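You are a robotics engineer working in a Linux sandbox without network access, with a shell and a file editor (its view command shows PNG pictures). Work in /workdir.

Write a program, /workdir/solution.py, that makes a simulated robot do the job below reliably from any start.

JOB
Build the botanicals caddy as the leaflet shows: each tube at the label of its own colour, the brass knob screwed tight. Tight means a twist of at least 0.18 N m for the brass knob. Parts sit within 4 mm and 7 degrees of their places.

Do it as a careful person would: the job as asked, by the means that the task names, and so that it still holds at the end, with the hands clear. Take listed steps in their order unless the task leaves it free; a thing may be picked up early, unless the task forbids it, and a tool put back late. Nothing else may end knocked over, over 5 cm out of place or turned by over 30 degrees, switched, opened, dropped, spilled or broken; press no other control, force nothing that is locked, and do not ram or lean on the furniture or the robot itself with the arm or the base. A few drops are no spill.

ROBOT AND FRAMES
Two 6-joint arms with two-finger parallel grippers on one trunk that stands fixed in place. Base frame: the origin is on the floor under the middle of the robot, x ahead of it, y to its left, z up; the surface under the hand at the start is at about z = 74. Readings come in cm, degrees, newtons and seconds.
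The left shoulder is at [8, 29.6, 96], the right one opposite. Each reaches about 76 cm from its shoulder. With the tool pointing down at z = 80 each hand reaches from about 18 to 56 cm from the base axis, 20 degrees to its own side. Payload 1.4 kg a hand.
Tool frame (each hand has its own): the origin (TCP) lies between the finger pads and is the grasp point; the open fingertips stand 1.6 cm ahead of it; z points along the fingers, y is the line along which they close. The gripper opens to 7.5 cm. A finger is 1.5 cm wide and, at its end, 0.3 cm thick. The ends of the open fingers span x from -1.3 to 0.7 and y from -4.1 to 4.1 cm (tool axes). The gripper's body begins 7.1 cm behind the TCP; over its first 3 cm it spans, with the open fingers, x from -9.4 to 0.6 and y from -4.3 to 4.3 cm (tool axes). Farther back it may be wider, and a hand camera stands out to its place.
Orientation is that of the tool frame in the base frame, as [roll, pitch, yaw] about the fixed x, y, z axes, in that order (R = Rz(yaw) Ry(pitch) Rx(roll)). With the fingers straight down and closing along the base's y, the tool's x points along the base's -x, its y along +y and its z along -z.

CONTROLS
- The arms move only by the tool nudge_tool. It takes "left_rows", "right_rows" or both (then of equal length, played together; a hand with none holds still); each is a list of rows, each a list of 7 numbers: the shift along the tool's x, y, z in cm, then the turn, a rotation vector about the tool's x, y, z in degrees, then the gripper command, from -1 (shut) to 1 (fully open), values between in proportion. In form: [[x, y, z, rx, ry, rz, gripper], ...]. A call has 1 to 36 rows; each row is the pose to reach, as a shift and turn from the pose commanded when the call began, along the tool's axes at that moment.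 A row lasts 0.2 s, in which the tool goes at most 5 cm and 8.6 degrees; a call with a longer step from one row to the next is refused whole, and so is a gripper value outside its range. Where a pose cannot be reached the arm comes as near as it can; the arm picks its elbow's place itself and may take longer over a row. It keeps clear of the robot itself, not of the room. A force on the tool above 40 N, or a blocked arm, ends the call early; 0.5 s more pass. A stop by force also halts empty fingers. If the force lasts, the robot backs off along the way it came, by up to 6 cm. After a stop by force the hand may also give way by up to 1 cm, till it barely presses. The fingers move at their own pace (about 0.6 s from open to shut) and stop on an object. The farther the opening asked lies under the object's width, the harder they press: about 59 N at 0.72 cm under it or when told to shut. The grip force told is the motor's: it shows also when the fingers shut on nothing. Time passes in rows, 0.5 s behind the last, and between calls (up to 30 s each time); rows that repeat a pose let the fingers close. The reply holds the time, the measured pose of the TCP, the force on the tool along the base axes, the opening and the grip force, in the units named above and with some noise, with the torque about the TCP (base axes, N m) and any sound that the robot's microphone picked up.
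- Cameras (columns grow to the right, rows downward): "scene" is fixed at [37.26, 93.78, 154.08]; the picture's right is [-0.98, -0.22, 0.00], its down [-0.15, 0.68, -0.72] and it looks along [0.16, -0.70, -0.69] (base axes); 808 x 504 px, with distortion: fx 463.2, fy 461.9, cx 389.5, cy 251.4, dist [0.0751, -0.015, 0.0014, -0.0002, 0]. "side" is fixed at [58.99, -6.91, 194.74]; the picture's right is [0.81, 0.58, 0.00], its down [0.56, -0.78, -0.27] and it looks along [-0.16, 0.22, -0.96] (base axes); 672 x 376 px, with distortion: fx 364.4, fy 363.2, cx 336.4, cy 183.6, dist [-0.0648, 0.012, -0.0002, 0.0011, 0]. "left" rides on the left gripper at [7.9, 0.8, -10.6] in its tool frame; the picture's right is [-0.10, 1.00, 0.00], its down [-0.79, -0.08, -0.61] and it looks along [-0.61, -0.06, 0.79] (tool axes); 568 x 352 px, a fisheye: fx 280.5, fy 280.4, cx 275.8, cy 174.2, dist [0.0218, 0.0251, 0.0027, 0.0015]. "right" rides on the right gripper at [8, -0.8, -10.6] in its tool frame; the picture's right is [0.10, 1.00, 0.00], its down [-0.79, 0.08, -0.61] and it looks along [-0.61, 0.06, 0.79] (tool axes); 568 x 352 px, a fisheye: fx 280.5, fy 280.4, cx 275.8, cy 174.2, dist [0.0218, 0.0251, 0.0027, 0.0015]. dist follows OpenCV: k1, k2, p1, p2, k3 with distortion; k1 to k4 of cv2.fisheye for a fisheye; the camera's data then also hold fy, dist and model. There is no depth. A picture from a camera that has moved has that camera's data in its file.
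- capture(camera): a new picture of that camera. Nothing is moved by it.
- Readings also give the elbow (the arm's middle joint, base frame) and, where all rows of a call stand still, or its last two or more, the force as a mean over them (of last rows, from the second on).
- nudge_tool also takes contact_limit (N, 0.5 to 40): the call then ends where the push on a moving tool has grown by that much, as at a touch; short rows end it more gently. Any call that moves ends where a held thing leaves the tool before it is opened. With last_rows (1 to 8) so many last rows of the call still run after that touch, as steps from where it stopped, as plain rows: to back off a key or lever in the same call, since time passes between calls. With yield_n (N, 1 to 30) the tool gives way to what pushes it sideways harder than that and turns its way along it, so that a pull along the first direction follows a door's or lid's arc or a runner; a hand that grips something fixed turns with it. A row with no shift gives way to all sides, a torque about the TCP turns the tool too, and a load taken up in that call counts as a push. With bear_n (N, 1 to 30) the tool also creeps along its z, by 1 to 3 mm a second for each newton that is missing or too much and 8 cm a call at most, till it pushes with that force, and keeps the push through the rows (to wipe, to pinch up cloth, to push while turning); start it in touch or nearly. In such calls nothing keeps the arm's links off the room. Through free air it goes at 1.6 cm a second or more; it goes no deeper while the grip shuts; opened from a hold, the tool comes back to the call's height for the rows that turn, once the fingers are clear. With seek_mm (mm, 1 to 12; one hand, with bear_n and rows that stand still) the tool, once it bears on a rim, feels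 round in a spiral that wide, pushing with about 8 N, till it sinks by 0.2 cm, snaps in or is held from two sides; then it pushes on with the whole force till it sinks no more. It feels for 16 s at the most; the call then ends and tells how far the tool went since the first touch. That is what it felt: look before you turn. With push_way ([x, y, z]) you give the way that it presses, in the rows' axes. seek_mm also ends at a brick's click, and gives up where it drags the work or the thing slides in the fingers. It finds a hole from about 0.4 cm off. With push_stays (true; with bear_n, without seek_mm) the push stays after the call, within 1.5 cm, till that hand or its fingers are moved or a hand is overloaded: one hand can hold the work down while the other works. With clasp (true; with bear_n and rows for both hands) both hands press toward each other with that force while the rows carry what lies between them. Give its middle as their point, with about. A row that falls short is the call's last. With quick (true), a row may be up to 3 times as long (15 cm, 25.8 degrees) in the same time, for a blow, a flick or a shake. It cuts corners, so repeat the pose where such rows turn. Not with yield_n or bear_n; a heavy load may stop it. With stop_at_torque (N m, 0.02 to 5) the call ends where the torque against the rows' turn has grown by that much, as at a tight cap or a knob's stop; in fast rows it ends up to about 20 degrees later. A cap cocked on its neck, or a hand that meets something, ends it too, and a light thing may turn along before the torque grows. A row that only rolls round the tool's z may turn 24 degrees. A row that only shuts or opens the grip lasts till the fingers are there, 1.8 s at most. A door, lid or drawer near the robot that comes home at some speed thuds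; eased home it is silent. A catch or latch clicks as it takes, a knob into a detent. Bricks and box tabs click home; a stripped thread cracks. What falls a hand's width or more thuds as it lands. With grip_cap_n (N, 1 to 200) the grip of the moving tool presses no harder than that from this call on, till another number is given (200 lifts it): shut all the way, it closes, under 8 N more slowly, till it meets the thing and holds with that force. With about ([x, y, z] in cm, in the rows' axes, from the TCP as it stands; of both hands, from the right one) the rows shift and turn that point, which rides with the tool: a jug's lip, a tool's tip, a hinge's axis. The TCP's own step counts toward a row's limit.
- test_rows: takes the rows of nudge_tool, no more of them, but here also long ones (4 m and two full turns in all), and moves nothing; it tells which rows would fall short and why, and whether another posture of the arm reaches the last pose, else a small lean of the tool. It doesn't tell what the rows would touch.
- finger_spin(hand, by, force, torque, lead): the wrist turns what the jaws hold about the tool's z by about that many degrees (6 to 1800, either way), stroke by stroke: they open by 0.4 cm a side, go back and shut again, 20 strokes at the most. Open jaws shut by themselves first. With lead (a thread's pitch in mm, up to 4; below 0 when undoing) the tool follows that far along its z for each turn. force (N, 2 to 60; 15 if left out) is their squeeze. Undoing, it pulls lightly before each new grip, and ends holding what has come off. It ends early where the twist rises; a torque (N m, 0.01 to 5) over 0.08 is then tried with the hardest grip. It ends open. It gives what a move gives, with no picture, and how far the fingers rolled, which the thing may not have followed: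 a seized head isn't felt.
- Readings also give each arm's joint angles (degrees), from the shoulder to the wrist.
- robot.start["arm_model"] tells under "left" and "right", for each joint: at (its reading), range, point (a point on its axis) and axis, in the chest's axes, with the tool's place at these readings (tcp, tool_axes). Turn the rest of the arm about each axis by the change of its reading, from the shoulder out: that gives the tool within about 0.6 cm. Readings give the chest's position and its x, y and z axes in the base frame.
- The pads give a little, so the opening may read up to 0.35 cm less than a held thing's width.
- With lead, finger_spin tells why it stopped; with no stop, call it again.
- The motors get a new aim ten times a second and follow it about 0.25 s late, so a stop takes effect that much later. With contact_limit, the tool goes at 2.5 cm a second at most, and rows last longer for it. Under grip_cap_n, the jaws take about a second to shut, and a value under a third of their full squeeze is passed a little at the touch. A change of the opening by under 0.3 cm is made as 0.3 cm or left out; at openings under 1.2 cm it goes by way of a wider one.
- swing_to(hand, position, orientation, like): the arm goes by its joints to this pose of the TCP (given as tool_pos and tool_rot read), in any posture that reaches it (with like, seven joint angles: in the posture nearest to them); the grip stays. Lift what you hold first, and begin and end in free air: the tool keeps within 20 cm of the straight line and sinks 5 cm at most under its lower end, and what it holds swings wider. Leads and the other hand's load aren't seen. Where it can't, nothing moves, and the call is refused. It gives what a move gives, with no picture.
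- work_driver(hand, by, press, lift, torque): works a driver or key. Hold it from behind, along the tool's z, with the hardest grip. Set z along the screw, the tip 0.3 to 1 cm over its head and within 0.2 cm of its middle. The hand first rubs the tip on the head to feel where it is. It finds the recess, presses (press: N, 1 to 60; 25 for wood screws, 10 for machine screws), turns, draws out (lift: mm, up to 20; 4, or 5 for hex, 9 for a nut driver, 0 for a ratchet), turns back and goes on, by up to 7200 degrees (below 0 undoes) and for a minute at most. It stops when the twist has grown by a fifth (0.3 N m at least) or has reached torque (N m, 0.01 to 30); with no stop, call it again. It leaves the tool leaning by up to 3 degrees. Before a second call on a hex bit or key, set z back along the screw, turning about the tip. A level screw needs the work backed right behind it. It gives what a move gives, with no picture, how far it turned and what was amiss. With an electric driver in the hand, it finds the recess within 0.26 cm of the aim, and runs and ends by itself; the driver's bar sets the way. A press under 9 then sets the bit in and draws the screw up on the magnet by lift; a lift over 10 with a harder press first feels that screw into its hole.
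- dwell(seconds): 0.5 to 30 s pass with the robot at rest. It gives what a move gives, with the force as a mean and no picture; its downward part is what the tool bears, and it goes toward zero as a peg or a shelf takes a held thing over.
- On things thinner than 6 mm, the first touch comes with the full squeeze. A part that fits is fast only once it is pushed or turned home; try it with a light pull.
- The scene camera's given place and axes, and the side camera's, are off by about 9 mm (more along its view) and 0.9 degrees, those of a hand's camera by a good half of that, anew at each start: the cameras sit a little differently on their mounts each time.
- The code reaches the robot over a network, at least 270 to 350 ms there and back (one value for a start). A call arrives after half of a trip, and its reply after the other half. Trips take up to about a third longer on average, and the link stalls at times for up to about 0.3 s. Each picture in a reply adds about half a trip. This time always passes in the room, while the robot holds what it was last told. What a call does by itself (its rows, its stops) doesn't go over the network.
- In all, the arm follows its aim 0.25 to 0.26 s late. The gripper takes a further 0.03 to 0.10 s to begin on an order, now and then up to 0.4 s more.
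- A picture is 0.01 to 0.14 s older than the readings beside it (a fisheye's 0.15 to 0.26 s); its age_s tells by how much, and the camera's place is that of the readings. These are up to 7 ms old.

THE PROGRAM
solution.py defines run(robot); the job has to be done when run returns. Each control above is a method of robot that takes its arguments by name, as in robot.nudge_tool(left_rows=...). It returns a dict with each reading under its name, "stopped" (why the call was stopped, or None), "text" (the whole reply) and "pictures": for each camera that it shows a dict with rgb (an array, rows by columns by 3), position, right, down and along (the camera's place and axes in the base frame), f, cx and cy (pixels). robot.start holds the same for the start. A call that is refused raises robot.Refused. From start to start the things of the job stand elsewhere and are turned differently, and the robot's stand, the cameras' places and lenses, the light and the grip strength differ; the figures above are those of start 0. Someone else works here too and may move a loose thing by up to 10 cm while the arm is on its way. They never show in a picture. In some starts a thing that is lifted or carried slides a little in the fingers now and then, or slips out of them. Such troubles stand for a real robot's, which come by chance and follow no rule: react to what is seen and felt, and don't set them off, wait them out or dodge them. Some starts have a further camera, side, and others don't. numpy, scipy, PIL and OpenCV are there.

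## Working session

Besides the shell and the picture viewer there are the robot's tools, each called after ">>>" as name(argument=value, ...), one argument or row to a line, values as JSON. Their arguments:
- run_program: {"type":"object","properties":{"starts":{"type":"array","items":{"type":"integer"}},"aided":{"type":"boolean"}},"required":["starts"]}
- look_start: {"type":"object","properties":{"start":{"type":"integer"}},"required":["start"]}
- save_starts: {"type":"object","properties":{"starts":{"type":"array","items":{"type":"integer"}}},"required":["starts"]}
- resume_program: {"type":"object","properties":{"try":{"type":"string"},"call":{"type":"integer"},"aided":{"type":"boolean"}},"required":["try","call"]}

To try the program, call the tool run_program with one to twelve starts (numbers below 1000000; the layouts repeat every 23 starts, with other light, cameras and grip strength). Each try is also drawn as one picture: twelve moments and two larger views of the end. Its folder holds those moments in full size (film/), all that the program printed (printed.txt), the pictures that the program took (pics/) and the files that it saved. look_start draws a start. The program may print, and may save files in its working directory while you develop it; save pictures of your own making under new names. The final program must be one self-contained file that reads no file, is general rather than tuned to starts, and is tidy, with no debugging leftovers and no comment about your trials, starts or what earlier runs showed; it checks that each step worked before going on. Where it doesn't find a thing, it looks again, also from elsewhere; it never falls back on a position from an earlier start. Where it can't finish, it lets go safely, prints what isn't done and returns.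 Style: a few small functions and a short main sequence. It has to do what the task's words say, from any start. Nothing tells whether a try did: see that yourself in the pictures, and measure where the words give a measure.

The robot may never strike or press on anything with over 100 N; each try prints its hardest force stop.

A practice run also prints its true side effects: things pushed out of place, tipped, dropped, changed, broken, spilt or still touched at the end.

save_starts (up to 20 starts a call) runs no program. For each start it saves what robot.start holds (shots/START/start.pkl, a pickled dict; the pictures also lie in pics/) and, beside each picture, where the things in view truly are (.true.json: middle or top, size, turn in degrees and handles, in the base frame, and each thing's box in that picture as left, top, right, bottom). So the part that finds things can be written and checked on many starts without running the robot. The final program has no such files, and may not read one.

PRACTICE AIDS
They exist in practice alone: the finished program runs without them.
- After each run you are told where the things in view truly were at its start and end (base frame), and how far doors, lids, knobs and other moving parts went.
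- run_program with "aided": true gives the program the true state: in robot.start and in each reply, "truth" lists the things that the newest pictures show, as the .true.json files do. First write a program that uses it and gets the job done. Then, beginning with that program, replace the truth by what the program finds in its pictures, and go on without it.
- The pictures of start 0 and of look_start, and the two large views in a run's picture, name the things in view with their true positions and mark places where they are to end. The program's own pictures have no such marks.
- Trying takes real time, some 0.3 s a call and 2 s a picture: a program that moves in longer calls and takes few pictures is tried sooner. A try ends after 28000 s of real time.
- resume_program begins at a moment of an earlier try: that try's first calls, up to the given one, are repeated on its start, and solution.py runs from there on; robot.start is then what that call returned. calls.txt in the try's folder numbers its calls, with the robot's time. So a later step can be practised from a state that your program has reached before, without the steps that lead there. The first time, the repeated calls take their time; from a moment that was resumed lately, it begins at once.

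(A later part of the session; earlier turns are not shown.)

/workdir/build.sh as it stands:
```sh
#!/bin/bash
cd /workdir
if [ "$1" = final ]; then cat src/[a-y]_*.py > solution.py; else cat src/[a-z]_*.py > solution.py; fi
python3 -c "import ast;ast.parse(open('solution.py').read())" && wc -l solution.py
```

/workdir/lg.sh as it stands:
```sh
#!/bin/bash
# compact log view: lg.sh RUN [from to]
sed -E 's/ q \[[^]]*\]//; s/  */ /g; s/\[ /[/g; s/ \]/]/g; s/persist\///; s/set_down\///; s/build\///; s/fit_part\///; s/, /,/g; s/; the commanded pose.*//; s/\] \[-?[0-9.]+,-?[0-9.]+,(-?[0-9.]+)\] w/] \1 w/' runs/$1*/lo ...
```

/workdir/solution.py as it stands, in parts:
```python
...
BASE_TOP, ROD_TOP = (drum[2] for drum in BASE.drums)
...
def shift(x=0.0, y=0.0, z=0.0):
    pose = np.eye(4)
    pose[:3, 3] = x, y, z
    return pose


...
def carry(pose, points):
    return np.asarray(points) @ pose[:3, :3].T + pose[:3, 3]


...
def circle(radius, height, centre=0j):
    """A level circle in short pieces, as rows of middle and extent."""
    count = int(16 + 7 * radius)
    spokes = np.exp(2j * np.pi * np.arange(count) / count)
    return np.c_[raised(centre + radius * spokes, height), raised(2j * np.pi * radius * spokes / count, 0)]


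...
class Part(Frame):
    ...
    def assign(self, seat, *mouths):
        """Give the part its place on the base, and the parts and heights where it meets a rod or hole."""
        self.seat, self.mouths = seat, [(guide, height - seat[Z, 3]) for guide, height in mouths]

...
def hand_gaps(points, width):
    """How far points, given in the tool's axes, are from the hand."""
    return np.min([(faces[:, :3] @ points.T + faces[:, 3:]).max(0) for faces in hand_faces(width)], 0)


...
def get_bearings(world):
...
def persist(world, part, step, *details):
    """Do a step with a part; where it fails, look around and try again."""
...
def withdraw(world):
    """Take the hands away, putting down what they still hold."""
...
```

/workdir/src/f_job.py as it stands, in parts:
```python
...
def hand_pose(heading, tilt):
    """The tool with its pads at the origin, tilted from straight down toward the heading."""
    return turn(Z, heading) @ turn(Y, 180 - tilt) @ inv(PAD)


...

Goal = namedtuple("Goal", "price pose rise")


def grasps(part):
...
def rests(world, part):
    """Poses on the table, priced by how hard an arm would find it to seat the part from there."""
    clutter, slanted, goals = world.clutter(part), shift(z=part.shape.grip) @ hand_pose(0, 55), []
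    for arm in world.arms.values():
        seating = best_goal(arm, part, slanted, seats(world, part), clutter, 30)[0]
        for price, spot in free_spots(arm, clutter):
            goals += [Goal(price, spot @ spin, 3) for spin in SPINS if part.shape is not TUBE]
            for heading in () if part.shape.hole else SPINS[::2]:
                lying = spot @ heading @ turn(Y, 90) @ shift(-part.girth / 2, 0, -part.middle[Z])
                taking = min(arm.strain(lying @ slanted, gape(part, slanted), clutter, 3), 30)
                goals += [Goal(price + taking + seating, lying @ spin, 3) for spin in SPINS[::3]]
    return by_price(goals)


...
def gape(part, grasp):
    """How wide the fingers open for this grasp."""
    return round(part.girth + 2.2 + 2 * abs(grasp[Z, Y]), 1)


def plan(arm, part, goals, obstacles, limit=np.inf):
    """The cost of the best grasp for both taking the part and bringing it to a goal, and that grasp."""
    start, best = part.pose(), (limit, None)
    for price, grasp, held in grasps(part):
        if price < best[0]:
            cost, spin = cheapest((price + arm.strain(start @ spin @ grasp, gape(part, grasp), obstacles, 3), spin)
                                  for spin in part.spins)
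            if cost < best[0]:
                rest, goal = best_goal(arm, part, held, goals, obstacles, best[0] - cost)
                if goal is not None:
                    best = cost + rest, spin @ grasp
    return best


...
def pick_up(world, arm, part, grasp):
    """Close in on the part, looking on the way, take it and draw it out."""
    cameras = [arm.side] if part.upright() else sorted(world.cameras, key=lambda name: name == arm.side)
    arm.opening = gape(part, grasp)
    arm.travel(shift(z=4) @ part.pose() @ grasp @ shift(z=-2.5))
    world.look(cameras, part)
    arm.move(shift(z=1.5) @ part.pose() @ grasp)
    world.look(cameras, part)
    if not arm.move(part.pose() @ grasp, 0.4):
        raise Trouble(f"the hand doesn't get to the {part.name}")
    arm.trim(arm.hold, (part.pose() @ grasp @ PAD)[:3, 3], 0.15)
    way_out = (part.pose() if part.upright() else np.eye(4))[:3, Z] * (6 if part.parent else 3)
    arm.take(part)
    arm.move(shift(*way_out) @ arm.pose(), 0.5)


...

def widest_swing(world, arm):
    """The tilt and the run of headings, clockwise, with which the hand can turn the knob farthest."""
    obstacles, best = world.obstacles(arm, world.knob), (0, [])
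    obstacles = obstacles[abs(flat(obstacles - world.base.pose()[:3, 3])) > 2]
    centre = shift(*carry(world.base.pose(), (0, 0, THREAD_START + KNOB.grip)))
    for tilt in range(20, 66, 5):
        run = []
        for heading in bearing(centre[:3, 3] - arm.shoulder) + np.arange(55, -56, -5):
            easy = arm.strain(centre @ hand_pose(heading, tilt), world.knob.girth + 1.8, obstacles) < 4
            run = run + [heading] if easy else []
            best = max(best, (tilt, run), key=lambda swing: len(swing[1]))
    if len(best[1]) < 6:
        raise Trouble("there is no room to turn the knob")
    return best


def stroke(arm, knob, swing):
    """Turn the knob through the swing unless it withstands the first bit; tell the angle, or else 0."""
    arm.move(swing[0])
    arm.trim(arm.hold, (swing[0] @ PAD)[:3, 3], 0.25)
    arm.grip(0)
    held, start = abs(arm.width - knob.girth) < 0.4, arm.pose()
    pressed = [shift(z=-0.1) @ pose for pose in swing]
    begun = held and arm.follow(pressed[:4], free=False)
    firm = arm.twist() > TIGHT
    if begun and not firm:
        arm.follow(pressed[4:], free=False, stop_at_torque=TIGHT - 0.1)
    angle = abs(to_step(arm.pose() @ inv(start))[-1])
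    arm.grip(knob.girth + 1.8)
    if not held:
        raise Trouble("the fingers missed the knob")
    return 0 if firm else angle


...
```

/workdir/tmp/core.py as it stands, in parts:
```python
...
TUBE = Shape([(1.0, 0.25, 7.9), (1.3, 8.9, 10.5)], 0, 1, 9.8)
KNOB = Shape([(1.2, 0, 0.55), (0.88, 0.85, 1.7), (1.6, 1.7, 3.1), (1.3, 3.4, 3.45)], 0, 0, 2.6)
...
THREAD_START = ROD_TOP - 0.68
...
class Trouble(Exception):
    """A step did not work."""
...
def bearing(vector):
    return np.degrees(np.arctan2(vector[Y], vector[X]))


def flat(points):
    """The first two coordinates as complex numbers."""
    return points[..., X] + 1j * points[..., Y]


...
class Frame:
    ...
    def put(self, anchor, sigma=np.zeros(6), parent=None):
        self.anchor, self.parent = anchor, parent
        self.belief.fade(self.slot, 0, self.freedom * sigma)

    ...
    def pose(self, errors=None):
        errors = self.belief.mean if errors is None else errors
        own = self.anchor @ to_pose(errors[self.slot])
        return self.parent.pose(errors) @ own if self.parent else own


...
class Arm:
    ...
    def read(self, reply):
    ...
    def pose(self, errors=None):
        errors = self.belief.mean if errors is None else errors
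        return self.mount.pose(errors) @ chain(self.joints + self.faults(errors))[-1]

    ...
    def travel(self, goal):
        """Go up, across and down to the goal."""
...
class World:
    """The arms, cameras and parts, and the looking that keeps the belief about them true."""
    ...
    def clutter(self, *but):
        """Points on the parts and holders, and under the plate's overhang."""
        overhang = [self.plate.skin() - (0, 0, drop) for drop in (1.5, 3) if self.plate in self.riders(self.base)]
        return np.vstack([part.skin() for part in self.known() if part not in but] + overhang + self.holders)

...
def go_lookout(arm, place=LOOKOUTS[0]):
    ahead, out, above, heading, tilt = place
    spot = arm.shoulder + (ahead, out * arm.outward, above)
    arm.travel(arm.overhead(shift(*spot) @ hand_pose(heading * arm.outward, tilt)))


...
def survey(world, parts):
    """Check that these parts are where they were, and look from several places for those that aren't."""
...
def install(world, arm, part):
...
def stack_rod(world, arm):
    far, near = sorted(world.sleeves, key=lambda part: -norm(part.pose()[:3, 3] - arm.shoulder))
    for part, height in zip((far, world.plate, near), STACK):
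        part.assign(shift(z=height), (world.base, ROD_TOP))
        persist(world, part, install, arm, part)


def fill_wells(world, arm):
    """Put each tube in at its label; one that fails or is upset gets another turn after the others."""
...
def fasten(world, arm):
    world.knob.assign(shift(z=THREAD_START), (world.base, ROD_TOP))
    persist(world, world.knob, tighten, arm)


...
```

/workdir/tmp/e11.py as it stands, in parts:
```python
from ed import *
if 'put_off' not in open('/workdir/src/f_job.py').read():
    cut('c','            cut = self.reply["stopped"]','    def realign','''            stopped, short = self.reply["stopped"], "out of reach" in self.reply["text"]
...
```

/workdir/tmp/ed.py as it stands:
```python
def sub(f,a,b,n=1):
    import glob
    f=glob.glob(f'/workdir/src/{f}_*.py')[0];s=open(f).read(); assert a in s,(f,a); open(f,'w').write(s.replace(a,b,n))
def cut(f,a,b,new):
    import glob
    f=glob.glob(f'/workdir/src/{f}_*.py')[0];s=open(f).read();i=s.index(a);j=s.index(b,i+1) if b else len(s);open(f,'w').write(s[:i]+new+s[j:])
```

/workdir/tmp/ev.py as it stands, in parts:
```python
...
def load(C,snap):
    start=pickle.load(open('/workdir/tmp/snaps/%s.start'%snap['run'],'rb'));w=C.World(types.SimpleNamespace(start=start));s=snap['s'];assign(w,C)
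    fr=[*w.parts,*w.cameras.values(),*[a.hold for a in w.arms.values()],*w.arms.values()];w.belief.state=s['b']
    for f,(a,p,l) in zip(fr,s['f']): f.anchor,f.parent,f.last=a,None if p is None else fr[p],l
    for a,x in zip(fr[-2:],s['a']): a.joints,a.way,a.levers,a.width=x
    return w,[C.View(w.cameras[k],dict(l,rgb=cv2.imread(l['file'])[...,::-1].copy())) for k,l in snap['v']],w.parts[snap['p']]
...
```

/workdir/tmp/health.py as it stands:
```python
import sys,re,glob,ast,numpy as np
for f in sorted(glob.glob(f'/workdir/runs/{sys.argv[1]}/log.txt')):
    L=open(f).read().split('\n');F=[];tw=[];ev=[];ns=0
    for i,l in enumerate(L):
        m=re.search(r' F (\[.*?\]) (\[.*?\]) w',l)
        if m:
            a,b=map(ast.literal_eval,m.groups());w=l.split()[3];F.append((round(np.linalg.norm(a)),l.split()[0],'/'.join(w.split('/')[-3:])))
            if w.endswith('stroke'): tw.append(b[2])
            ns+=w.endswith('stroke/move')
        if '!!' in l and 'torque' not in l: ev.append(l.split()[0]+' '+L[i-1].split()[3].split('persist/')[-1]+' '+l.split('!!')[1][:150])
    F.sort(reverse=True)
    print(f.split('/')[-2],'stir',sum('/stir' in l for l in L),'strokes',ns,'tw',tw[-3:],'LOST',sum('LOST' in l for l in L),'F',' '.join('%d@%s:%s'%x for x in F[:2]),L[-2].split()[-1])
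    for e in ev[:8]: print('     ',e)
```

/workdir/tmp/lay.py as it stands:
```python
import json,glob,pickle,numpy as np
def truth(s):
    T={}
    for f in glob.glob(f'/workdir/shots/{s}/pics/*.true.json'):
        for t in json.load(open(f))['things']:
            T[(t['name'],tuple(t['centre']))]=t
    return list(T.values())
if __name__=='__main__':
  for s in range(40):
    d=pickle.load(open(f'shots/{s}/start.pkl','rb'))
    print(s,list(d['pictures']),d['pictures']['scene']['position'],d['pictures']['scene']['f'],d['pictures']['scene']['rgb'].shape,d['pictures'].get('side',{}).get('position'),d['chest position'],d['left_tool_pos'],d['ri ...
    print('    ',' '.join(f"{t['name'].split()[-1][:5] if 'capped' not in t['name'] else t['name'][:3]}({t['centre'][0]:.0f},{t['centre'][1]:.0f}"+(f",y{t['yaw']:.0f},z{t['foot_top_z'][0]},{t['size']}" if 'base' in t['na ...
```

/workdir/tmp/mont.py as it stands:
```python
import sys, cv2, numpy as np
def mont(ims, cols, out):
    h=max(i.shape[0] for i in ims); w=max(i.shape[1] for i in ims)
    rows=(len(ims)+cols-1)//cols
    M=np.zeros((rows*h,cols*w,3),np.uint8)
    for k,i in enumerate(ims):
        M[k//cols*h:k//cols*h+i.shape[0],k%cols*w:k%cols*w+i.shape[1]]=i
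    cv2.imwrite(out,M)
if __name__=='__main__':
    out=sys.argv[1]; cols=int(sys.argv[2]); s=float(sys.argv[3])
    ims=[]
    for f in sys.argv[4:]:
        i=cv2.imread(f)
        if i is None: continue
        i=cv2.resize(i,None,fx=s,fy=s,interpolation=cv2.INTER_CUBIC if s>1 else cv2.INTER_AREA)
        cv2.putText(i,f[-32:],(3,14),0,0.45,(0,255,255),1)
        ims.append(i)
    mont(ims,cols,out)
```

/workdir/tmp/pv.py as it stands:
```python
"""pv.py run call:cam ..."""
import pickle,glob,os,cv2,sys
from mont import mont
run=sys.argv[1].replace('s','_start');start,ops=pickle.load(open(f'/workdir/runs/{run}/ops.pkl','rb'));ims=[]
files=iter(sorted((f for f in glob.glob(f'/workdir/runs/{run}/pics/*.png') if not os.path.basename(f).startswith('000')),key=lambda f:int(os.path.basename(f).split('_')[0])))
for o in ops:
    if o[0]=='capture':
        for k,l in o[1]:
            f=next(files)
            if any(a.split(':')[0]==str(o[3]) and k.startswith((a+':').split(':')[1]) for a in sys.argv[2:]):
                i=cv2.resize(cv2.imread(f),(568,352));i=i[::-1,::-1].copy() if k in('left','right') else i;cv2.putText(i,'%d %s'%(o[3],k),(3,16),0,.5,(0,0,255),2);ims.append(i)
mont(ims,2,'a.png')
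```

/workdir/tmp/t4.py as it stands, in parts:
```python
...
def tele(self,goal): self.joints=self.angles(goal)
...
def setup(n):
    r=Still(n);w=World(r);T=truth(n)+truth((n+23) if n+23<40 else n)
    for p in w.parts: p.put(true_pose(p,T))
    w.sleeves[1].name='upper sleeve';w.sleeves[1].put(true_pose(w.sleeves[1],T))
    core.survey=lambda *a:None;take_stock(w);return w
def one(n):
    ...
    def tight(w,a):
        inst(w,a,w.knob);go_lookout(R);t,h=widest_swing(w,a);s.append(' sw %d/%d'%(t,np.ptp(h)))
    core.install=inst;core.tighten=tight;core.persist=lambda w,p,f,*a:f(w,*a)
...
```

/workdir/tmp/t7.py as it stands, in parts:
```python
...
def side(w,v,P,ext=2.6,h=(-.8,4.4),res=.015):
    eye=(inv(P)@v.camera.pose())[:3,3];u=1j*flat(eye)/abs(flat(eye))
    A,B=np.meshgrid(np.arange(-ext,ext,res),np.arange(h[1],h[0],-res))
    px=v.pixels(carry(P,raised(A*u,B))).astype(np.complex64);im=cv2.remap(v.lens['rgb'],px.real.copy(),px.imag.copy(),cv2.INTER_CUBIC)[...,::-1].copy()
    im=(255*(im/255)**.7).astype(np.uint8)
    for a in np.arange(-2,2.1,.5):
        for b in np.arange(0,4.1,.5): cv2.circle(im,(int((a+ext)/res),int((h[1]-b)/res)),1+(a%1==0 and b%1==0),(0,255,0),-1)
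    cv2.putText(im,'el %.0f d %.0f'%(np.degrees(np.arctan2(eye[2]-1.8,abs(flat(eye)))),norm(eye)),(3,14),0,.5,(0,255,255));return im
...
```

```bash
cd /workdir; python3 tmp/health.py '028*' | sed 's/persist\///g'; for r in 302 306 308 312 317 319 310; do echo == $r; ./lg.sh 028_start$r 40 | grep -E -B1 'LOST' | grep -v '^--' | cut -c1-150;  ./lg.sh 028_start$r 45 | grep -E ' find ' | cut -c1-120; done
```

```text
028_start301 stir 1 strokes 23 tw [-0.08, 0.55, 0.61] LOST 0 F 12@507:tighten/stroke/move 11@529:tighten/stroke/move 81
028_start302 stir 2 strokes 22 tw [-0.27, 0.57, 0.57] LOST 2 F 12@543:tighten/stroke 11@509:tighten/stroke 110
028_start303 stir 2 strokes 24 tw [0.74, 0.75, 0.77] LOST 0 F 12@486:tighten/stroke 12@474:tighten/stroke 78
      568 tighten/stroke/grip  None ["left hand out of reach, approached as far as the arm can: row 1 (row 1: the arm can't take that pose from this posture; short by 0.0 cm and 3.
028_start305 stir 2 strokes 22 tw [-0.14, 0.66, 0.95] LOST 0 F 11@437:tighten/stroke 11@143:enter/lower/move 79
028_start306 stir 1 strokes 22 tw [-0.18, 0.66, 0.69] LOST 2 F 11@556:tighten/stroke 11@525:tighten/stroke/move 105
028_start307 stir 0 strokes 22 tw [-0.19, 0.51, 0.59] LOST 0 F 14@439:tighten/stroke 10@528:tighten/stroke 76
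028_start308 stir 1 strokes 22 tw [-0.13, 0.43, 0.46] LOST 2 F 11@578:tighten/stroke 11@543:tighten/stroke/move 110
028_start310 stir 2 strokes 22 tw [-0.14, 0.79, 0.89] LOST 2 F 12@78:set_down/lower/move 12@73:enter/lower/move 82
028_start312 stir 0 strokes 24 tw [-0.26, 0.36, 0.64] LOST 4 F 10@598:tighten/stroke/move 10@584:tighten/stroke 127
028_start317 stir 1 strokes 22 tw [-0.38, 0.71, 0.59] LOST 2 F 11@489:tighten/stroke/move 11@168:enter/lower/move 106
028_start318 stir 1 strokes 22 tw [-0.04, 0.74, 0.64] LOST 0 F 12@566:tighten/stroke/grip 12@440:tighten/stroke 80
028_start319 stir 0 strokes 22 tw [-0.08, 0.41, 0.68] LOST 2 F 11@464:tighten/stroke/trim 10@584:tighten/stroke 106
== 302
 41 119.8 l stack_rod/fetch/pick_up/travel 26 [61.5 36.5 82.6] miss [-0.03 -0.18 -0.13] F [-1.4,0.1,2.5] -0.02 w 4.61
 43 121.3 track sleeve LOST 0 0 at [63.94 37.05 76.08] tilt 0.0 | err [1.34 9.29 -0.03] tt 0
 50 132.2 track sleeve ok 13 8 9 16 13 8 9 16 16 9 8 13 at [43.2 48.35 76.08] tilt 0.1 | err [0.21 0.09 -0.04] tt 0
 50 132.2 track sleeve LOST 0 0 0 0 0 0 0 0 0 0 0 0 at [63.93 37.06 76.08] tilt 0.0 | err [1.34 9.3 -0.03] tt 0
 50 132.2 find sleeve at [62.78 27.8 76.02] tilt 1.1 | err [0.2 0.05 -0.09] tt 0
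 56 156.5 find sleeve at [62.81 27.8 76.02] tilt 0.4 | err [0.21 0.04 -0.09] tt 0
== 306
 41 113.7 l stack_rod/fetch/pick_up/travel 22 [48.1 45. 82.6] miss [0.02 0.1 -0.27] F [-0.6,-0.6,2.4] -0.06 w 4.59
 43 115.0 track sleeve LOST 0 0 at [50.38 45.68 76.09] tilt 0.0 | err [-5.05 -5.21 -0.04] tt 0
 50 125.0 track sleeve ok 8 5 10 16 11 0 0 0 16 10 5 8 at [43.2 46.27 76.06] tilt 0.1 | err [-0.71 -0.11 -0.07] tt 0
 50 125.0 track sleeve LOST 0 0 0 0 0 0 0 0 0 0 0 0 at [50.4 45.68 76.09] tilt 0.0 | err [-5.02 -5.21 -0.05] tt 0
 50 125.0 find sleeve at [54.66 50.91 76.13] tilt 2.8 | err [-0.76 0.03 -0.] tt 0
 56 149.7 find sleeve at [54.77 51.28 75.97] tilt 0.2 | err [-0.65 0.4 -0.17] tt 0
== 308
 41 114.1 l stack_rod/fetch/pick_up/travel 23 [47.5 49.5 82.8] miss [-0.1 0.02 0.01] F [-0.6,-1.1,1.9] 0.02 w 4.61
 43 115.5 track sleeve LOST 0 0 at [49.89 50.59 76.09] tilt 0.1 | err [7.69 0.76 -0.02] tt 0
 50 125.6 track orange tube ok 10 12 12 7 10 12 12 7 7 12 12 10 at [64.64 -25.46 79.85] tilt 0.0 | err [0.04 0.02 0.03] tt 0
 50 125.6 track sleeve LOST 0 0 0 0 0 0 0 0 0 0 0 0 at [49.91 50.59 76.09] tilt 0.1 | err [7.71 0.76 -0.03] tt 0
 50 125.6 find sleeve at [42.08 49.82 76.1] tilt 1.2 | err [-0.12 -0.01 -0.02] tt 0
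 56 147.9 find sleeve at [42.07 49.85 76.06] tilt 0.2 | err [-0.12 0.01 -0.06] tt 0
== 312
 305 615.2 r fill_wells/fetch/pick_up/travel 26 [36.6 -21.6 90.6] miss [0.19 -0.01 0.14] F [-0.7,0.1,1.6] 0.0 w 4.76
 307 616.6 track yellow tube LOST 0 0 at [38.8 -21.35 79.84] tilt 0.2 | err [0.98 0.27 -0.06] tt 16
 314 628.2 track red tube ok 13 11 18 10 13 11 18 10 10 18 11 13 at [58.05 -19.8 79.85] tilt 0.2 | err [-0.02 -0.13 0.05] tt 0
 314 628.2 track yellow tube LOST 0 0 0 0 0 0 0 0 0 0 0 0 at [38.8 -21.36 79.84] tilt 0.2 | err [1.04 0.31 -0.06] tt 16
 314 628.2 find yellow tube at [37.51 -21.65 79.8] tilt 11.5 | err [-0.29 0.03 -0.1] tt 16
== 317
 41 112.4 l stack_rod/fetch/pick_up/travel 23 [41.7 44.1 82.8] miss [-0.11 0.11 -0.07] F [-0.4,1.1,3.6] -0.04 w 4.59
 43 113.7 track sleeve LOST 0 0 at [44.07 45.18 76.07] tilt 0.1 | err [-3.65 7.04 -0.05] tt 0
 50 123.9 track orange tube ok 9 10 13 5 8 9 13 5 5 13 10 8 at [56.56 -28.99 79.84] tilt 0.1 | err [0.16 -0.03 0.01] tt 0
 50 123.9 track sleeve LOST 0 0 0 0 0 0 0 0 0 0 0 0 at [44.06 45.14 76.07] tilt 0.1 | err [-3.65 7. -0.05] tt 0
 50 123.9 find sleeve at [47.6 38.38 76.05] tilt 1.4 | err [-0.11 0.24 -0.08] tt 0
 56 149.0 find sleeve at [47.66 38.37 75.95] tilt 0.3 | err [-0.06 0.22 -0.17] tt 0
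== 319
 41 114.4 l stack_rod/fetch/pick_up/travel 21 [49.5 21.4 82.9] miss [0.11 0.28 0.1] F [0.0,-0.2,1.3] 0.0 w 4.6
 43 115.7 track sleeve LOST 0 0 at [51.85 20.75 76.07] tilt 0.1 | err [0.89 -7.56 -0.04] tt 0
 50 125.5 track sleeve ok 14 7 11 15 14 7 11 15 15 11 7 13 at [34.42 28.22 76.1] tilt 0.0 | err [-0.02 0.02 -0.02] tt 0
 50 125.5 track sleeve LOST 0 0 0 0 0 0 0 0 0 0 0 0 at [51.85 20.74 76.07] tilt 0.1 | err [0.9 -7.57 -0.05] tt 0
 50 125.5 find sleeve at [50.94 28.35 76.07] tilt 1.2 | err [-0. 0.04 -0.05] tt 0
 56 150.2 find sleeve at [50.89 28.41 76.11] tilt 0.8 | err [-0.04 0.08 -0.01] tt 0
== 310
```

```bash
cd /workdir; python3 - <<'E'
import pickle
st,ops=pickle.load(open('runs/028_start312/ops.pkl','rb'))
last=None
for o in ops:
    if o[0]=='capture':
        t=[(t['centre'],t.get('tilt')) for t in o[2] if 'yellow' in t['name']]
        if t!=last and o[3]<330: print(o[3],t); last=t
E
./lg.sh 028_start312 150 330 | grep -E 'PLAN|pick_up' | cut -c1-130 | sed 's/fill_wells\/fetch\///' | head -50
```

```text
7 [([38.7, -21.3, 79.8], 0)]
197 [([37.7, -21.6, 79.9], 16)]
244 [([37.6, -21.6, 79.9], 16)]
328 [([58.7, 6.8, 95.2], 9)]
 150 320.7 PLAN right green tube cost 61.1 tilt 65
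 151 328.7 r pick_up/travel 29 [33.8 -14.9 89.9] miss [0.05 -0.06 0.02] F [0.0,0.3,2.1] 0.07 w 4.79
 154 333.2 r pick_up/move 7 [35.7 -15.6 85.9] miss [-0.12 -0.1 -0.36] F [-0.8,0.7,1.6] -0.03 w 4.79
 157 337.2 r pick_up/move 5 [35.9 -15.6 84.9] miss [0.01 0.04 0.12] F [-1.1,0.4,2.3] 0.01 w 4.79
 158 338.5 r pick_up/take/grip 1 [35.9 -15.5 84.9] F [-0.9,0.9,1.2] 0.02 w 2.44
 159 341.2 r pick_up/move 9 [35.9 -15.6 87.8] miss [-0.07 -0.06 -0.08] F [-0.3,-0.7,-2.2] 0.03 w 2.44
 191 391.4 PLAN right purple tube cost 3.8 tilt 65
 192 402.6 r pick_up/travel 25 [54.1 -15.2 89.6] miss [-0.13 -0.1 -0.14] F [1.2,0.5,2.3] 0.03 w 4.76
 195 407.0 r pick_up/move 7 [56.4 -14.6 85.8] miss [-0.04 0.16 -0.13] F [-2.9,-1.1,0.5] 0.01 w 4.76
 198 411.1 r pick_up/move 6 [56.3 -14.6 84.2] miss [-0.13 -0.16 -0.2] F [0.5,-0.5,0.8] 0.04 w 4.76
 199 412.5 r pick_up/trim 2 [56.3 -14.5 84.3] miss [-0.12 -0.01 -0.16] F [-1.6,-1.6,2.1] -0.06 w 4.76
 200 414.3 r pick_up/take/grip 1 [56.3 -14.5 84.3] F [-0.5,-0.8,1.9] 0.01 w 2.49
 201 417.0 r pick_up/move 9 [56.3 -14.5 87.3] miss [-0.05 -0. 0.09] F [-0.2,-0.2,-1.9] -0.02 w 2.49
 231 464.5 PLAN right pink tube cost 12.0 tilt 70
 232 477.0 r pick_up/travel 32 [39.4 -33.1 89.5] miss [-0.12 0.05 -0.01] F [-0.8,-0.5,1.7] -0.01 w 4.79
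 235 481.4 r pick_up/move 7 [41.8 -32.6 86.] miss [0.31 -0.19 0.04] F [-2.1,-1.3,1.8] 0.05 w 4.79
 238 485.6 r pick_up/move 6 [41.5 -32.3 84.5] miss [0.02 0.03 0.13] F [0.1,-0.3,1.4] -0.03 w 4.79
 239 487.0 r pick_up/take/grip 1 [41.5 -32.3 84.4] F [0.3,0.4,0.6] 0.01 w 2.46
 240 489.8 r pick_up/move 9 [41.4 -32.3 87.4] miss [-0.07 0.03 0.1] F [0.7,0.8,-1.8] -0.03 w 2.46
 268 537.0 PLAN right orange tube cost 1.2 tilt 55
 269 547.5 r pick_up/travel 29 [57.2 -25.3 90.5] miss [0.45 0.16 0.31] F [0.8,0.5,1.3] -0.07 w 4.76
 272 551.9 r pick_up/move 7 [59. -25.4 86.3] miss [0.19 -0.06 0.25] F [-3.5,0.4,1.6] 0.0 w 4.76
 275 556.3 r pick_up/move 7 [58.9 -25.3 84.6] miss [0.17 0.14 0.12] F [0.2,-0.1,1.7] 0.0 w 4.76
 276 557.5 r pick_up/trim 2 [58.5 -25.3 84.2] miss [-0.3 -0.03 -0.31] F [1.0,0.1,1.1] -0.03 w 4.76
 277 558.8 r pick_up/trim 2 [58.7 -25.3 84.3] miss [-0.09 0.02 -0.07] F [-1.1,-0.3,1.7] -0.05 w 4.76
 278 560.2 r pick_up/take/grip 1 [58.7 -25.3 84.3] F [-2.3,1.3,1.5] -0.01 w 2.46
 279 562.7 r pick_up/move 8 [58.6 -25.3 87.1] miss [-0.1 -0.03 -0.2] F [1.4,0.9,-2.0] 0.01 w 2.46
 304 605.5 PLAN right yellow tube cost 2.5 tilt 50
 305 615.2 r pick_up/travel 26 [36.6 -21.6 90.6] miss [0.19 -0.01 0.14] F [-0.7,0.1,1.6] 0.0 w 4.76
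 314 628.2 PLAN right yellow tube cost 6.2 tilt 50
 315 663.6 r pick_up/travel 24 [34.4 -20.7 89.7] miss [-0.02 0.19 -0.03] F [-0.4,0.0,2.2] 0.04 w 4.76
 318 668.0 r pick_up/move 7 [36.3 -21.6 85.9] miss [0.06 -0.05 0.] F [-0.3,2.7,1.9] -0.04 w 4.76
 321 672.2 r pick_up/move 6 [36.2 -21.7 84.5] miss [-0.02 0. 0.1] F [-0.6,1.3,1.4] -0.07 w 4.76
 322 674.1 r pick_up/take/grip 1 [36.2 -21.7 84.4] F [-0.9,-0.2,1.4] 0.01 w 2.49
 323 676.5 r pick_up/move 8 [35.7 -21.9 87.6] miss [0.06 0.05 0.27] F [0.3,-0.5,-2.4] 0.04 w 2.49
```

```bash
cd /workdir/tmp; python3 pv.py 028s312 190:l 190:r 194:r 197:r
```

```text
(no output)
```

View /workdir/tmp/a.png

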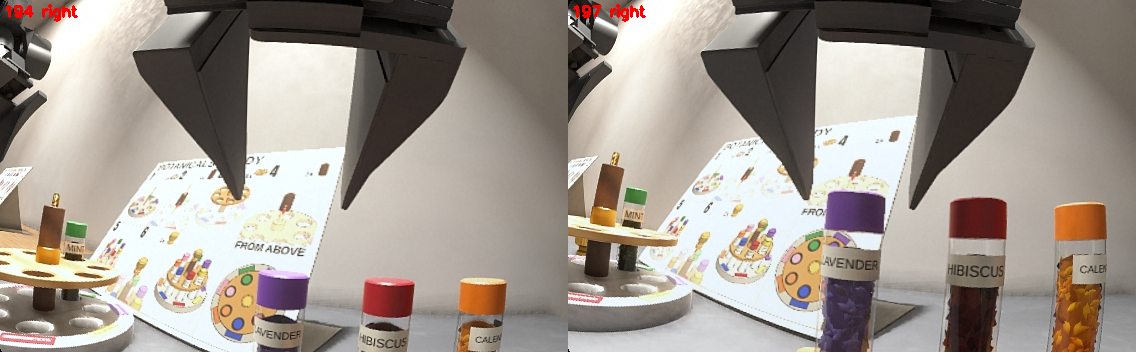

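```bash
cd /workdir; ./build.sh final; python3 - <<'E'
import pickle
from solution import *
np.set_printoptions(suppress=True,precision=1)
st,ops=pickle.load(open('runs/028_start312/ops.pkl','rb'))
last=None;n=0;cap=circle(1.3,85.05,38.8-21.35j)[:,:3];lp=None
for o in ops:
    if o[0]=='capture':
        n=o[3];t=[t for t in o[2] if 'yellow' in t['name']][0]
        if t is not last and 140<n<210: print('seen',n,t['centre'],t['tilt'])
        last=t
    if o[0]=='read' and o[1]=='right' and 145<n<205:
        r=o[2];P=shift(*r['right_tool_pos']);P[:3,:3]=Rotation.from_euler('xyz',r['right_tool_rot'],degrees=True).as_matrix()
        if lp is None or norm(P-lp)>.5:
            q=carry(inv(P),cap);g=hand_gaps(q,4.8);print(n,P[:3,3],'gap %.1f'%g.min(),q[g.argmin()])
        lp=P
E
```

```text
1390 solution.py
seen 143 [38.7, -21.3, 79.8] 0
seen 149 [38.7, -21.3, 79.8] 0
149 [ 33.9 -15.2  89.4] gap 5.0 [ 1.7 -4.3  6.6]
seen 153 [38.7, -21.3, 79.8] 0
153 [ 35.9 -15.8  85.2] gap 1.4 [-1.1 -3.8  3. ]
seen 156 [38.7, -21.3, 79.8] 0
156 [ 36.1 -15.8  84.2] gap 1.6 [-1.9 -4.2  2.3]
156 [ 36.1 -15.8  87.1] gap 2.0 [ 0.7 -4.3  3.6]
156 [60.8 13.6 99.1] gap 17.2 [ 26.4 -16.8 -28.9]
seen 163 [38.7, -21.3, 79.8] 0
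163 [61.  13.9 91.9] gap 17.8 [ 22.3 -16.9 -30.1]
seen 167 [38.7, -21.3, 79.8] 0
167 [61.  13.6 91.3] gap 17.5 [ 22.1 -16.8 -29.8]
167 [60.6 13.8 88.7] gap 18.4 [ 20.  -17.1 -30.7]
seen 176 [38.7, -21.3, 79.8] 0
176 [60.4 14.1 86. ] gap 17.0 [ 17.5 -17.  -32.2]
176 [60.4 14.  85.5] gap 16.6 [ 17.1 -17.2 -32.2]
176 [60.6 13.9 84.7] gap 15.6 [ 16.1 -17.2 -32.8]
seen 185 [38.7, -21.3, 79.8] 0
185 [60.9 14.  87.9] gap 18.0 [ 18.5 -17.  -31.9]
seen 191 [38.7, -21.3, 79.8] 0
191 [ 54.5 -15.4  88.9] gap 1.2 [ 10.4  -0.6 -12.1]
seen 194 [38.7, -21.3, 79.8] 0
194 [ 56.7 -14.5  85. ] gap 3.6 [  8.   -0.8 -15.9]
seen 197 [37.7, -21.6, 79.9] 16
197 [ 56.5 -14.6  83.4] gap 4.1 [  6.7  -0.8 -16.4]
197 [ 56.5 -14.4  86.6] gap 2.7 [  9.5  -0.8 -15. ]
197 [61.8  8.9 99.4] gap 18.8 [ 28.   -0.8 -27.7]
seen 205 [37.7, -21.6, 79.9] 16
seen 209 [37.7, -21.6, 79.9] 16
```

```bash
cd /workdir/tmp; cat > e12.py <<'E'
from ed import *
if 'HOVER' not in open('/workdir/src/f_job.py').read():
    sub('f','Goal = namedtuple("Goal", "price pose rise")\n','Goal = namedtuple("Goal", "price pose rise")\nHOVER = 4  # how high over a grasp the hand stops for its first look\n')
    sub('f','gape(part, grasp), obstacles, 3), spin)','gape(part, grasp), obstacles, HOVER), spin)')
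    sub('f','gape(part, slanted), clutter, 3), 30)','gape(part, slanted), clutter, HOVER), 30)')
    sub('f','arm.travel(shift(z=4) @ part.pose() @ grasp @ shift(z=-2.5))','arm.travel(shift(z=HOVER) @ part.pose() @ grasp)')
    cut('f','def widest_swing','def stroke','''def widest_swing(world, arm):
    """The tilt and the run of headings, clockwise, with which the hand turns the knob far and with ease."""
    obstacles, best = world.obstacles(arm, world.knob), (0, {})
    obstacles = obstacles[abs(flat(obstacles - world.base.pose()[:3, 3])) > 2]
    centre = shift(*carry(world.base.pose(), (0, 0, THREAD_START + KNOB.grip)))
    for tilt in range(20, 66, 5):
        eases = {}
        for heading in bearing(centre[:3, 3] - arm.shoulder) + np.arange(55, -56, -5):
            strain = arm.strain(centre @ hand_pose(heading, tilt), world.knob.girth + 1.8, obstacles)
            eases = {**eases, heading: 10 - strain} if strain < 4 else {}
            best = max(best, (tilt, eases), key=lambda swing: sum(swing[1].values()))
    if len(best[1]) < 6:
        raise Trouble("there is no room to turn the knob")
    return best[0], list(best[1])


''')
E
python3 e12.py; sed -i "s|s.append(' sw %d/%d'%(t,np.ptp(h)))|s.append(' sw %d/%d el %d'%(t,np.ptp(h),min(a.angles(shift(*carry(w.base.pose(),(0,0,THREAD_START+KNOB.grip)))@hand_pose(x,t))[2] for x in h)))|" t4.py; cd ..; ./build.sh final; cd tmp; OMP_NUM_THREADS=1 python3 t4.py 2>&1 | tail -25;  awk 'length>120{print FILENAME": "FNR": "length}' ../src/[a-y]_*.py
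```

```text
1391 solution.py
 0 up:1/50 gu:5/40 sl:0/35 pi:8/55 gr:3/55 or:4/55 bl:0/40 pu:1/40 ye:0/35 re:0/35 kn:0/35 sw 20/110 el 54 9s
 1 up:1/50 gu:5/25 sl:1/20 gr:1/40 pi:4/35 pu:0/40 or:0/35 ye:0/35 bl:0/30 re:0/35 kn:0/35 sw 25/110 el 47 7s
 2 up:1/50 gu:5/40 sl:0/35 gr:1/40 pi:2/35 pu:1/35 or:0/35 ye:0/30 bl:0/30 re:0/35 kn:1/50 sw 45/110 el 36 8s
 3 up:1/50 gu:5/40 sl:0/45 bl:9/60 re:9/50 ye:2/45 or:1/45 pu:0/40 pi:0/35 gr:0/35 kn:0/45 sw 60/110 el 38 12s
 4 up:1/50 gu:5/25 sl:0/30 gr:0/40 pi:1/35 pu:1/35 or:0/35 ye:0/35 bl:0/35 re:0/35 kn:0/35 sw 35/110 el 38 7s
 5 up:4/45 gu:4/25 sl:0/25 gr:2/40 pi:6/35 pu:1/40 or:0/35 ye:0/35 bl:0/30 re:0/35 kn:0/40 sw 20/110 el 42 7s
 6 up:2/50 gu:5/40 sl:0/30 pi:3/40 gr:4/40 or:0/40 pu:1/40 ye:0/35 bl:0/35 re:0/35 kn:0/35 sw 25/110 el 42 11s
 7 up:1/50 gu:5/25 sl:0/35 gr:6/45 pi:8/45 pu:1/45 or:0/40 ye:0/35 bl:0/35 re:0/35 kn:0/35 sw 35/110 el 38 8s
 8 up:1/50 gu:5/40 sl:0/30 or:1/40 bl:2/35 pi:1/40 re:0/35 gr:0/35 ye:0/35 pu:0/35 kn:0/35 sw 20/110 el 44 8s
 9 up:1/50 gu:5/40 sl:0/35 re:9/55 bl:6/50 ye:5/50 or:0/45 pu:0/45 pi:0/35 gr:0/35 kn:0/35 sw 45/110 el 41 9s
10 up:1/55 gu:8/50 sl:9/55 or:11/60 pi:17/65 bl:6/50 re:0/45 gr:5/45 pu:0/40 ye:0/35 kn:4/55 sw 65/80 el 35 17s
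11 up:57/60 gu:5/15 sl:0/35 or:7/50 pi:1/35 bl:1/35 gr:0/35 re:2/60 pu:4/70 ye:0/35 kn:0/35 sw 20/110 el 53 8s
12 up:1/50 gu:5/15 sl:7/25 gr:1/40 pi:1/35 pu:0/35 or:0/35 ye:0/35 bl:0/35 re:0/35 kn:0/35 sw 20/110 el 51 7s
13 up:1/50 gu:5/25 sl:0/35 gr:5/45 pi:7/60 pu:1/45 or:0/40 ye:0/35 bl:0/35 re:0/35 kn:0/35 sw 35/110 el 41 8s
14 up:1/55 gu:6/50 sl:5/50 or:8/45 pi:10/55 bl:2/45 gr:1/40 re:0/35 pu:0/35 ye:0/35 kn:9/55 sw 65/90 el 37 11s
15 up:1/50 gu:4/25 sl:5/20 gr:1/40 pi:1/35 pu:0/35 or:0/35 ye:0/35 bl:0/35 re:0/35 kn:0/35 sw 20/110 el 43 7s
16 up:4/55 gu:5/25 sl:0/35 ye:0/35 pu:6/45 gr:0/35 re:1/45 bl:0/35 pi:0/35 or:1/45 kn:4/55 sw 30/110 el 41 8s
17 up:2/55 gu:10/50 sl:6/55 or:9/55 pi:11/60 bl:2/50 gr:1/45 re:0/40 pu:0/40 ye:0/35 kn:5/55 sw 65/80 el 31 13s
18 up:1/50 gu:5/50 sl:5/40 bl:7/45 re:7/50 ye:1/40 or:0/40 pu:0/35 pi:0/35 gr:0/35 kn:0/45 sw 60/110 el 39 9s
19 up:1/50 gu:5/25 sl:0/35 gr:6/45 pi:11/45 pu:1/45 or:0/40 ye:1/35 bl:0/30 re:0/35 kn:0/35 sw 35/110 el 40 9s
20 up:1/50 gu:5/50 sl:1/25 gr:7/45 pi:11/40 pu:3/45 or:0/40 ye:1/35 bl:0/30 re:0/35 kn:0/35 sw 35/110 el 42 11s
21 sl:7/45 gu:5/15 up:1/20 ye:1/40 pu:1/35 re:0/35 gr:0/35 bl:0/35 pi:0/30 or:0/40 kn:0/45 sw 20/110 el 50 7s
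22 up:1/50 gu:5/50 sl:8/40 gr:1/40 pu:1/40 pi:2/35 ye:0/30 or:0/35 re:0/35 bl:0/30 kn:3/40 sw 60/110 el 40 9s
```

```bash
cd /workdir/tmp; cat t14.py | head -60; cat off.py | head -40
```

```text
"""planner-only simulation of recovering fallen parts"""
from t4 import *
core.Arm.move=lambda s,g,*a,**k:tele(s,g) or True
core.Arm.trim=lambda *a:None
def grip(s,o): s.opening=o;s.width=round(max(o,2.4),1)
core.Arm.grip=grip;core.World.look=lambda *a:[];core.enter=lambda *a:True;core.inspect=lambda *a:None;core.print=lambda *a:None
_plan,_pick,_dest=core.plan,core.pick_up,core.park
def one(k):
    rng=np.random.default_rng(k);w=setup(k%23);L,R=w.arms.values();t0=time.time()
    core.survey=lambda w,p:[go_lookout(a) for a in w.arms.values()]
    for p,h in zip((w.sleeves[0],w.plate,w.sleeves[1],w.knob),(*STACK[:3],THREAD_START)): p.assign(shift(z=h),(w.base,ROD_TOP))
    for t,q in zip(w.tubes,WELLS): t.assign(shift(q.real,q.imag,WELL_FLOOR),(w.plate,STACK[1]+.6),(w.base,BASE_TOP))
    order=[w.sleeves[0],w.plate,w.sleeves[1],*sorted(w.tubes,key=lambda t:-norm((w.base.pose()@t.seat)[:3,3]-R.shoulder)),w.knob]
    i=rng.choice([0,2,3,4,5,6,7,8,9,10,10,10]);p=order[i]
    for q in order[:i]: q.put(q.seat,parent=w.base)
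    clutter=np.vstack([*(o.skin() for o in w.parts if o is not p),*w.holders]);home=p.pose()[:2,3]
    while 1:
        f=rng.random();xy=home*f+(1-f)*w.base.pose()[:2,3]+rng.normal(size=2)*4;h=rng.uniform(90,270 if p.shape is SLEEVE else 450)
        flip=p is w.knob and rng.random()<.3
        P=shift(*xy,74+(1.75 if flip else p.girth/2))@turn(Z,h)@turn(Y,180 if flip else 90)@shift(*-p.middle)
        if abs(flat(p.skin(P))[:,None]-flat(clutter)).min()>1.3 and norm(xy-w.base.pose()[:2,3])>10: break
    p.put(P);s=['%d %s%s%s h%.0f:'%(k,p.name[:3],'^'*flip,xy.round(),h)];costs={}
    def plan(arm,*a): r=_plan(arm,*a);costs[id(r[1])]=r;return r
    def pick(w,arm,p,g): s.append(' %s%.0f/%.0f'%(arm.side[0],costs[id(g)][0],np.degrees(np.arctan2(-g[2,0],-g[2,2]))));_pick(w,arm,p,g)
    core.plan=plan;core.pick_up=pick;core.survey(w,0)
    def rec(w,p):
        if not w.arms['left'].balks.append(L.joints) and len(s)<=len(L.balks): raise IndexError
        R.balks.append(R.joints);core.survey(w,0)
    core.recover=rec
    try: persist(w,p,install,R if p.shape is TUBE else L,p)
    except (Trouble,IndexError) as e: s.append(' FAIL')
    return ''.join(s)+' %.0fs'%(time.time()-t0)
if __name__=='__main__':
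  with Pool(2) as P:
    for s in P.imap(one,[int(a) for a in sys.argv[1:]] or range(60)): print(s,end=' | ',flush=True)
"""offline helpers"""
import glob,sys,pickle,json,time,types
sys.path.insert(0,'/workdir/tmp')
import numpy as np,cv2
cv2.setNumThreads(1)
from lay import truth
from mont import mont
np.set_printoptions(suppress=True,precision=2,linewidth=190)
src=''.join(open(f).read() for f in sorted(glob.glob('/workdir/src/[a-y]_*.py')))
open('/workdir/tmp/core.py','w').write(src)
import core
from core import *
class Still:
    Refused=KeyError
    def __init__(s,n): s.start=pickle.load(open(f'/workdir/shots/{n}/start.pkl','rb'))
    def capture(s,camera): return s.start
def true_pose(part,T,near=None):
    key={'base':'caddy base','guide plate':'guide plate','knob':'brass knob'}.get(part.name) or ('walnut sleeve' if 'sleeve' in part.name else part.colour+'-capped')
    c=sorted([t for t in T if key in t['name']],key=lambda t:t['centre'][0])
    if not c: return None
    t=c[-1] if 'upper' in part.name else c[0]
    if near is not None: t=min(c,key=lambda t:norm(np.subtract(t['centre'],near)))
    return shift(*t['centre'][:2],t['foot_top_z'][0])@turn(Z,t['yaw']-90)
def overlay(w,v,parts,s=2,crop=None):
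    im=cv2.resize(v.lens['rgb'][...,::-1],None,fx=s,fy=s,interpolation=cv2.INTER_CUBIC);A=[]
    for p in parts:
        if p.anchor is None: continue
        o=w.outline(v,p);px=v.project(carry(inv(v.camera.pose())@p.pose(),o[:,:3]));A+=list(px)
        for u in px: cv2.circle(im,(int((u.real+.5)*s),int((u.imag+.5)*s)),1 if s>=2 else 0,(0,255,0),-1)
    if crop:
        c=np.mean(A) if A else 100+100j
        im=cv2.getRectSubPix(im,(crop,crop),(float(c.real*s),float(c.imag*s)))
    return im
```

```bash
cd /workdir/tmp; cat > t15.py <<'E'
"""planner-only simulation of the whole job with the base moved"""
from t4 import *
core.Arm.move=lambda s,g,*a,**k:tele(s,g) or True
core.Arm.trim=lambda *a:None
def grip(s,o): s.opening=o;s.width=round(max(o,2.4),1)
core.Arm.grip=grip;core.World.look=lambda *a:[];core.enter=lambda *a:True;core.inspect=lambda *a:None;core.print=lambda *a:None
_plan,_pick=core.plan,core.pick_up
def one(k):
    rng=np.random.default_rng(k);w=setup(k%23);L,R=w.arms.values();t0=time.time()
    core.survey=lambda w,p:[go_lookout(a) for a in w.arms.values()]
    p=w.base;clutter=w.clutter(p);home=p.pose()
    for _ in range(500):
        d=rng.uniform(5,10)*np.exp(2j*np.pi*rng.random());P=shift(d.real,d.imag)@home
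        if abs(flat(P[:,3])-flat(clutter)).min()>11.5: break
    p.put(P);s=['%d %s>%s:'%(k,home[:2,3].round(),P[:2,3].round())];costs={}
    def plan(arm,*a): r=_plan(arm,*a);costs[id(r[1])]=r;return r
    def pick(w,arm,p,g):
        if costs[id(g)][0]>15 or (arm is R)!=(p.shape is TUBE): s.append(' %s:%s%.0f/%.0f'%(p.name[:2],arm.side[0],costs[id(g)][0],np.degrees(np.arctan2(-g[2,0],-g[2,2]))))
        _pick(w,arm,p,g)
    core.plan=plan;core.pick_up=pick;core.survey(w,0)
    def rec(w,p):
        s.append(' again:'+p.name[:2]);L.balks.append(L.joints);R.balks.append(R.joints);core.survey(w,0)
        if len(L.balks)>2: raise IndexError
    core.recover=rec
    def tight(w,a):
        install(w,a,w.knob);core.survey(w,0);r=widest_swing(w,a);t,h=r[-2:]
        if np.ptp(h)<80 or r[0] is R: s.append(' sw %s%d/%d'%('r'*(r[0] is R),t,np.ptp(h)))
    core.tighten=tight
    try: stack_rod(w,L);fill_wells(w,R);fasten(w,L)
    except (Trouble,IndexError) as e: s.append(' FAIL')
    return ''.join(s) if len(s)>1 else ''
if __name__=='__main__':
  with Pool(2) as P:
    for s in P.imap(one,[int(a) for a in sys.argv[1:]] or range(69)):
        if s: print(s,flush=True)
E
OMP_NUM_THREADS=1 timeout 3000 python3 t15.py > t15.out 2>&1; cat t15.out
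```

```text
2 [52. -2.]>[60.  3.]: gr:r16/60 pi:r15/60
3 [58.  0.]>[58.  6.]: re:r18/60
7 [52.  4.]>[54. 13.]: gr:r19/60 pi:r18/70
9 [55.  5.]>[63.  1.]: bl:r17/65
10 [63. -3.]>[66.  6.]: pi:r70/70 bl:r15/70 or:r53/50 again:or or:r55/50 again:or or:l25/65
11 [45.  5.]>[40.  5.]: up:l57/60
14 [59. -6.]>[ 65. -13.]: again:up again:up again:up FAIL
17 [62. -6.]>[67.  2.]: pi:r70/70 or:r62/50 again:or or:r64/50 again:or or:r65/50 again:or FAIL
18 [56. -2.]>[62.  1.]: re:r18/60 bl:r19/70
19 [52.  4.]>[58.  1.]: pi:r15/50
34 [45.  5.]>[49.  1.]: up:l57/60
40 [62. -6.]>[71. -3.]: again:up again:up again:up FAIL
43 [52.  4.]>[60.  7.]: gr:r30/60 pi:r17/70
46 [49. 12.]>[57. 17.]: gr:r17/70 or:r16/70 pi:l13/65
47 [48.  5.]>[54.  9.]: pi:r18/60
51 [48.  6.]>[49. 12.]: pi:r17/55
55 [55.  5.]>[63.  2.]: re:r53/60
56 [63. -3.]>[72. -2.]: again:up again:up again:up FAIL
57 [45.  5.]>[37.  7.]: up:l58/60
60 [59. -6.]>[66. -5.]: up:l17/60 gu:l26/55 sl:l22/60 or:r24/60 pi:r23/70 kn:l26/55 sw 65/60
63 [62. -6.]>[70. -6.]: again:up again:up again:up FAIL
```

```bash
cd /workdir; cat > tmp/exp_short.py <<'E'
def _run(robot):
    world = World(robot)
    left, right = world.arms.values()
    get_bearings(world)
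    stack_rod(world, left)
    world.knob.assign(shift(z=THREAD_START), (world.base, ROD_TOP))
    persist(world, world.knob, install, left, world.knob)
    withdraw(world)
E
./build.sh; cat tmp/exp_short.py >> solution.py; python3 -c "print([345+23*j+k for j in range(4) for k in (10,14,17)], 345%23)"
```

```text
1502 solution.py
[355, 359, 362, 378, 382, 385, 401, 405, 408, 424, 428, 431] 0
```

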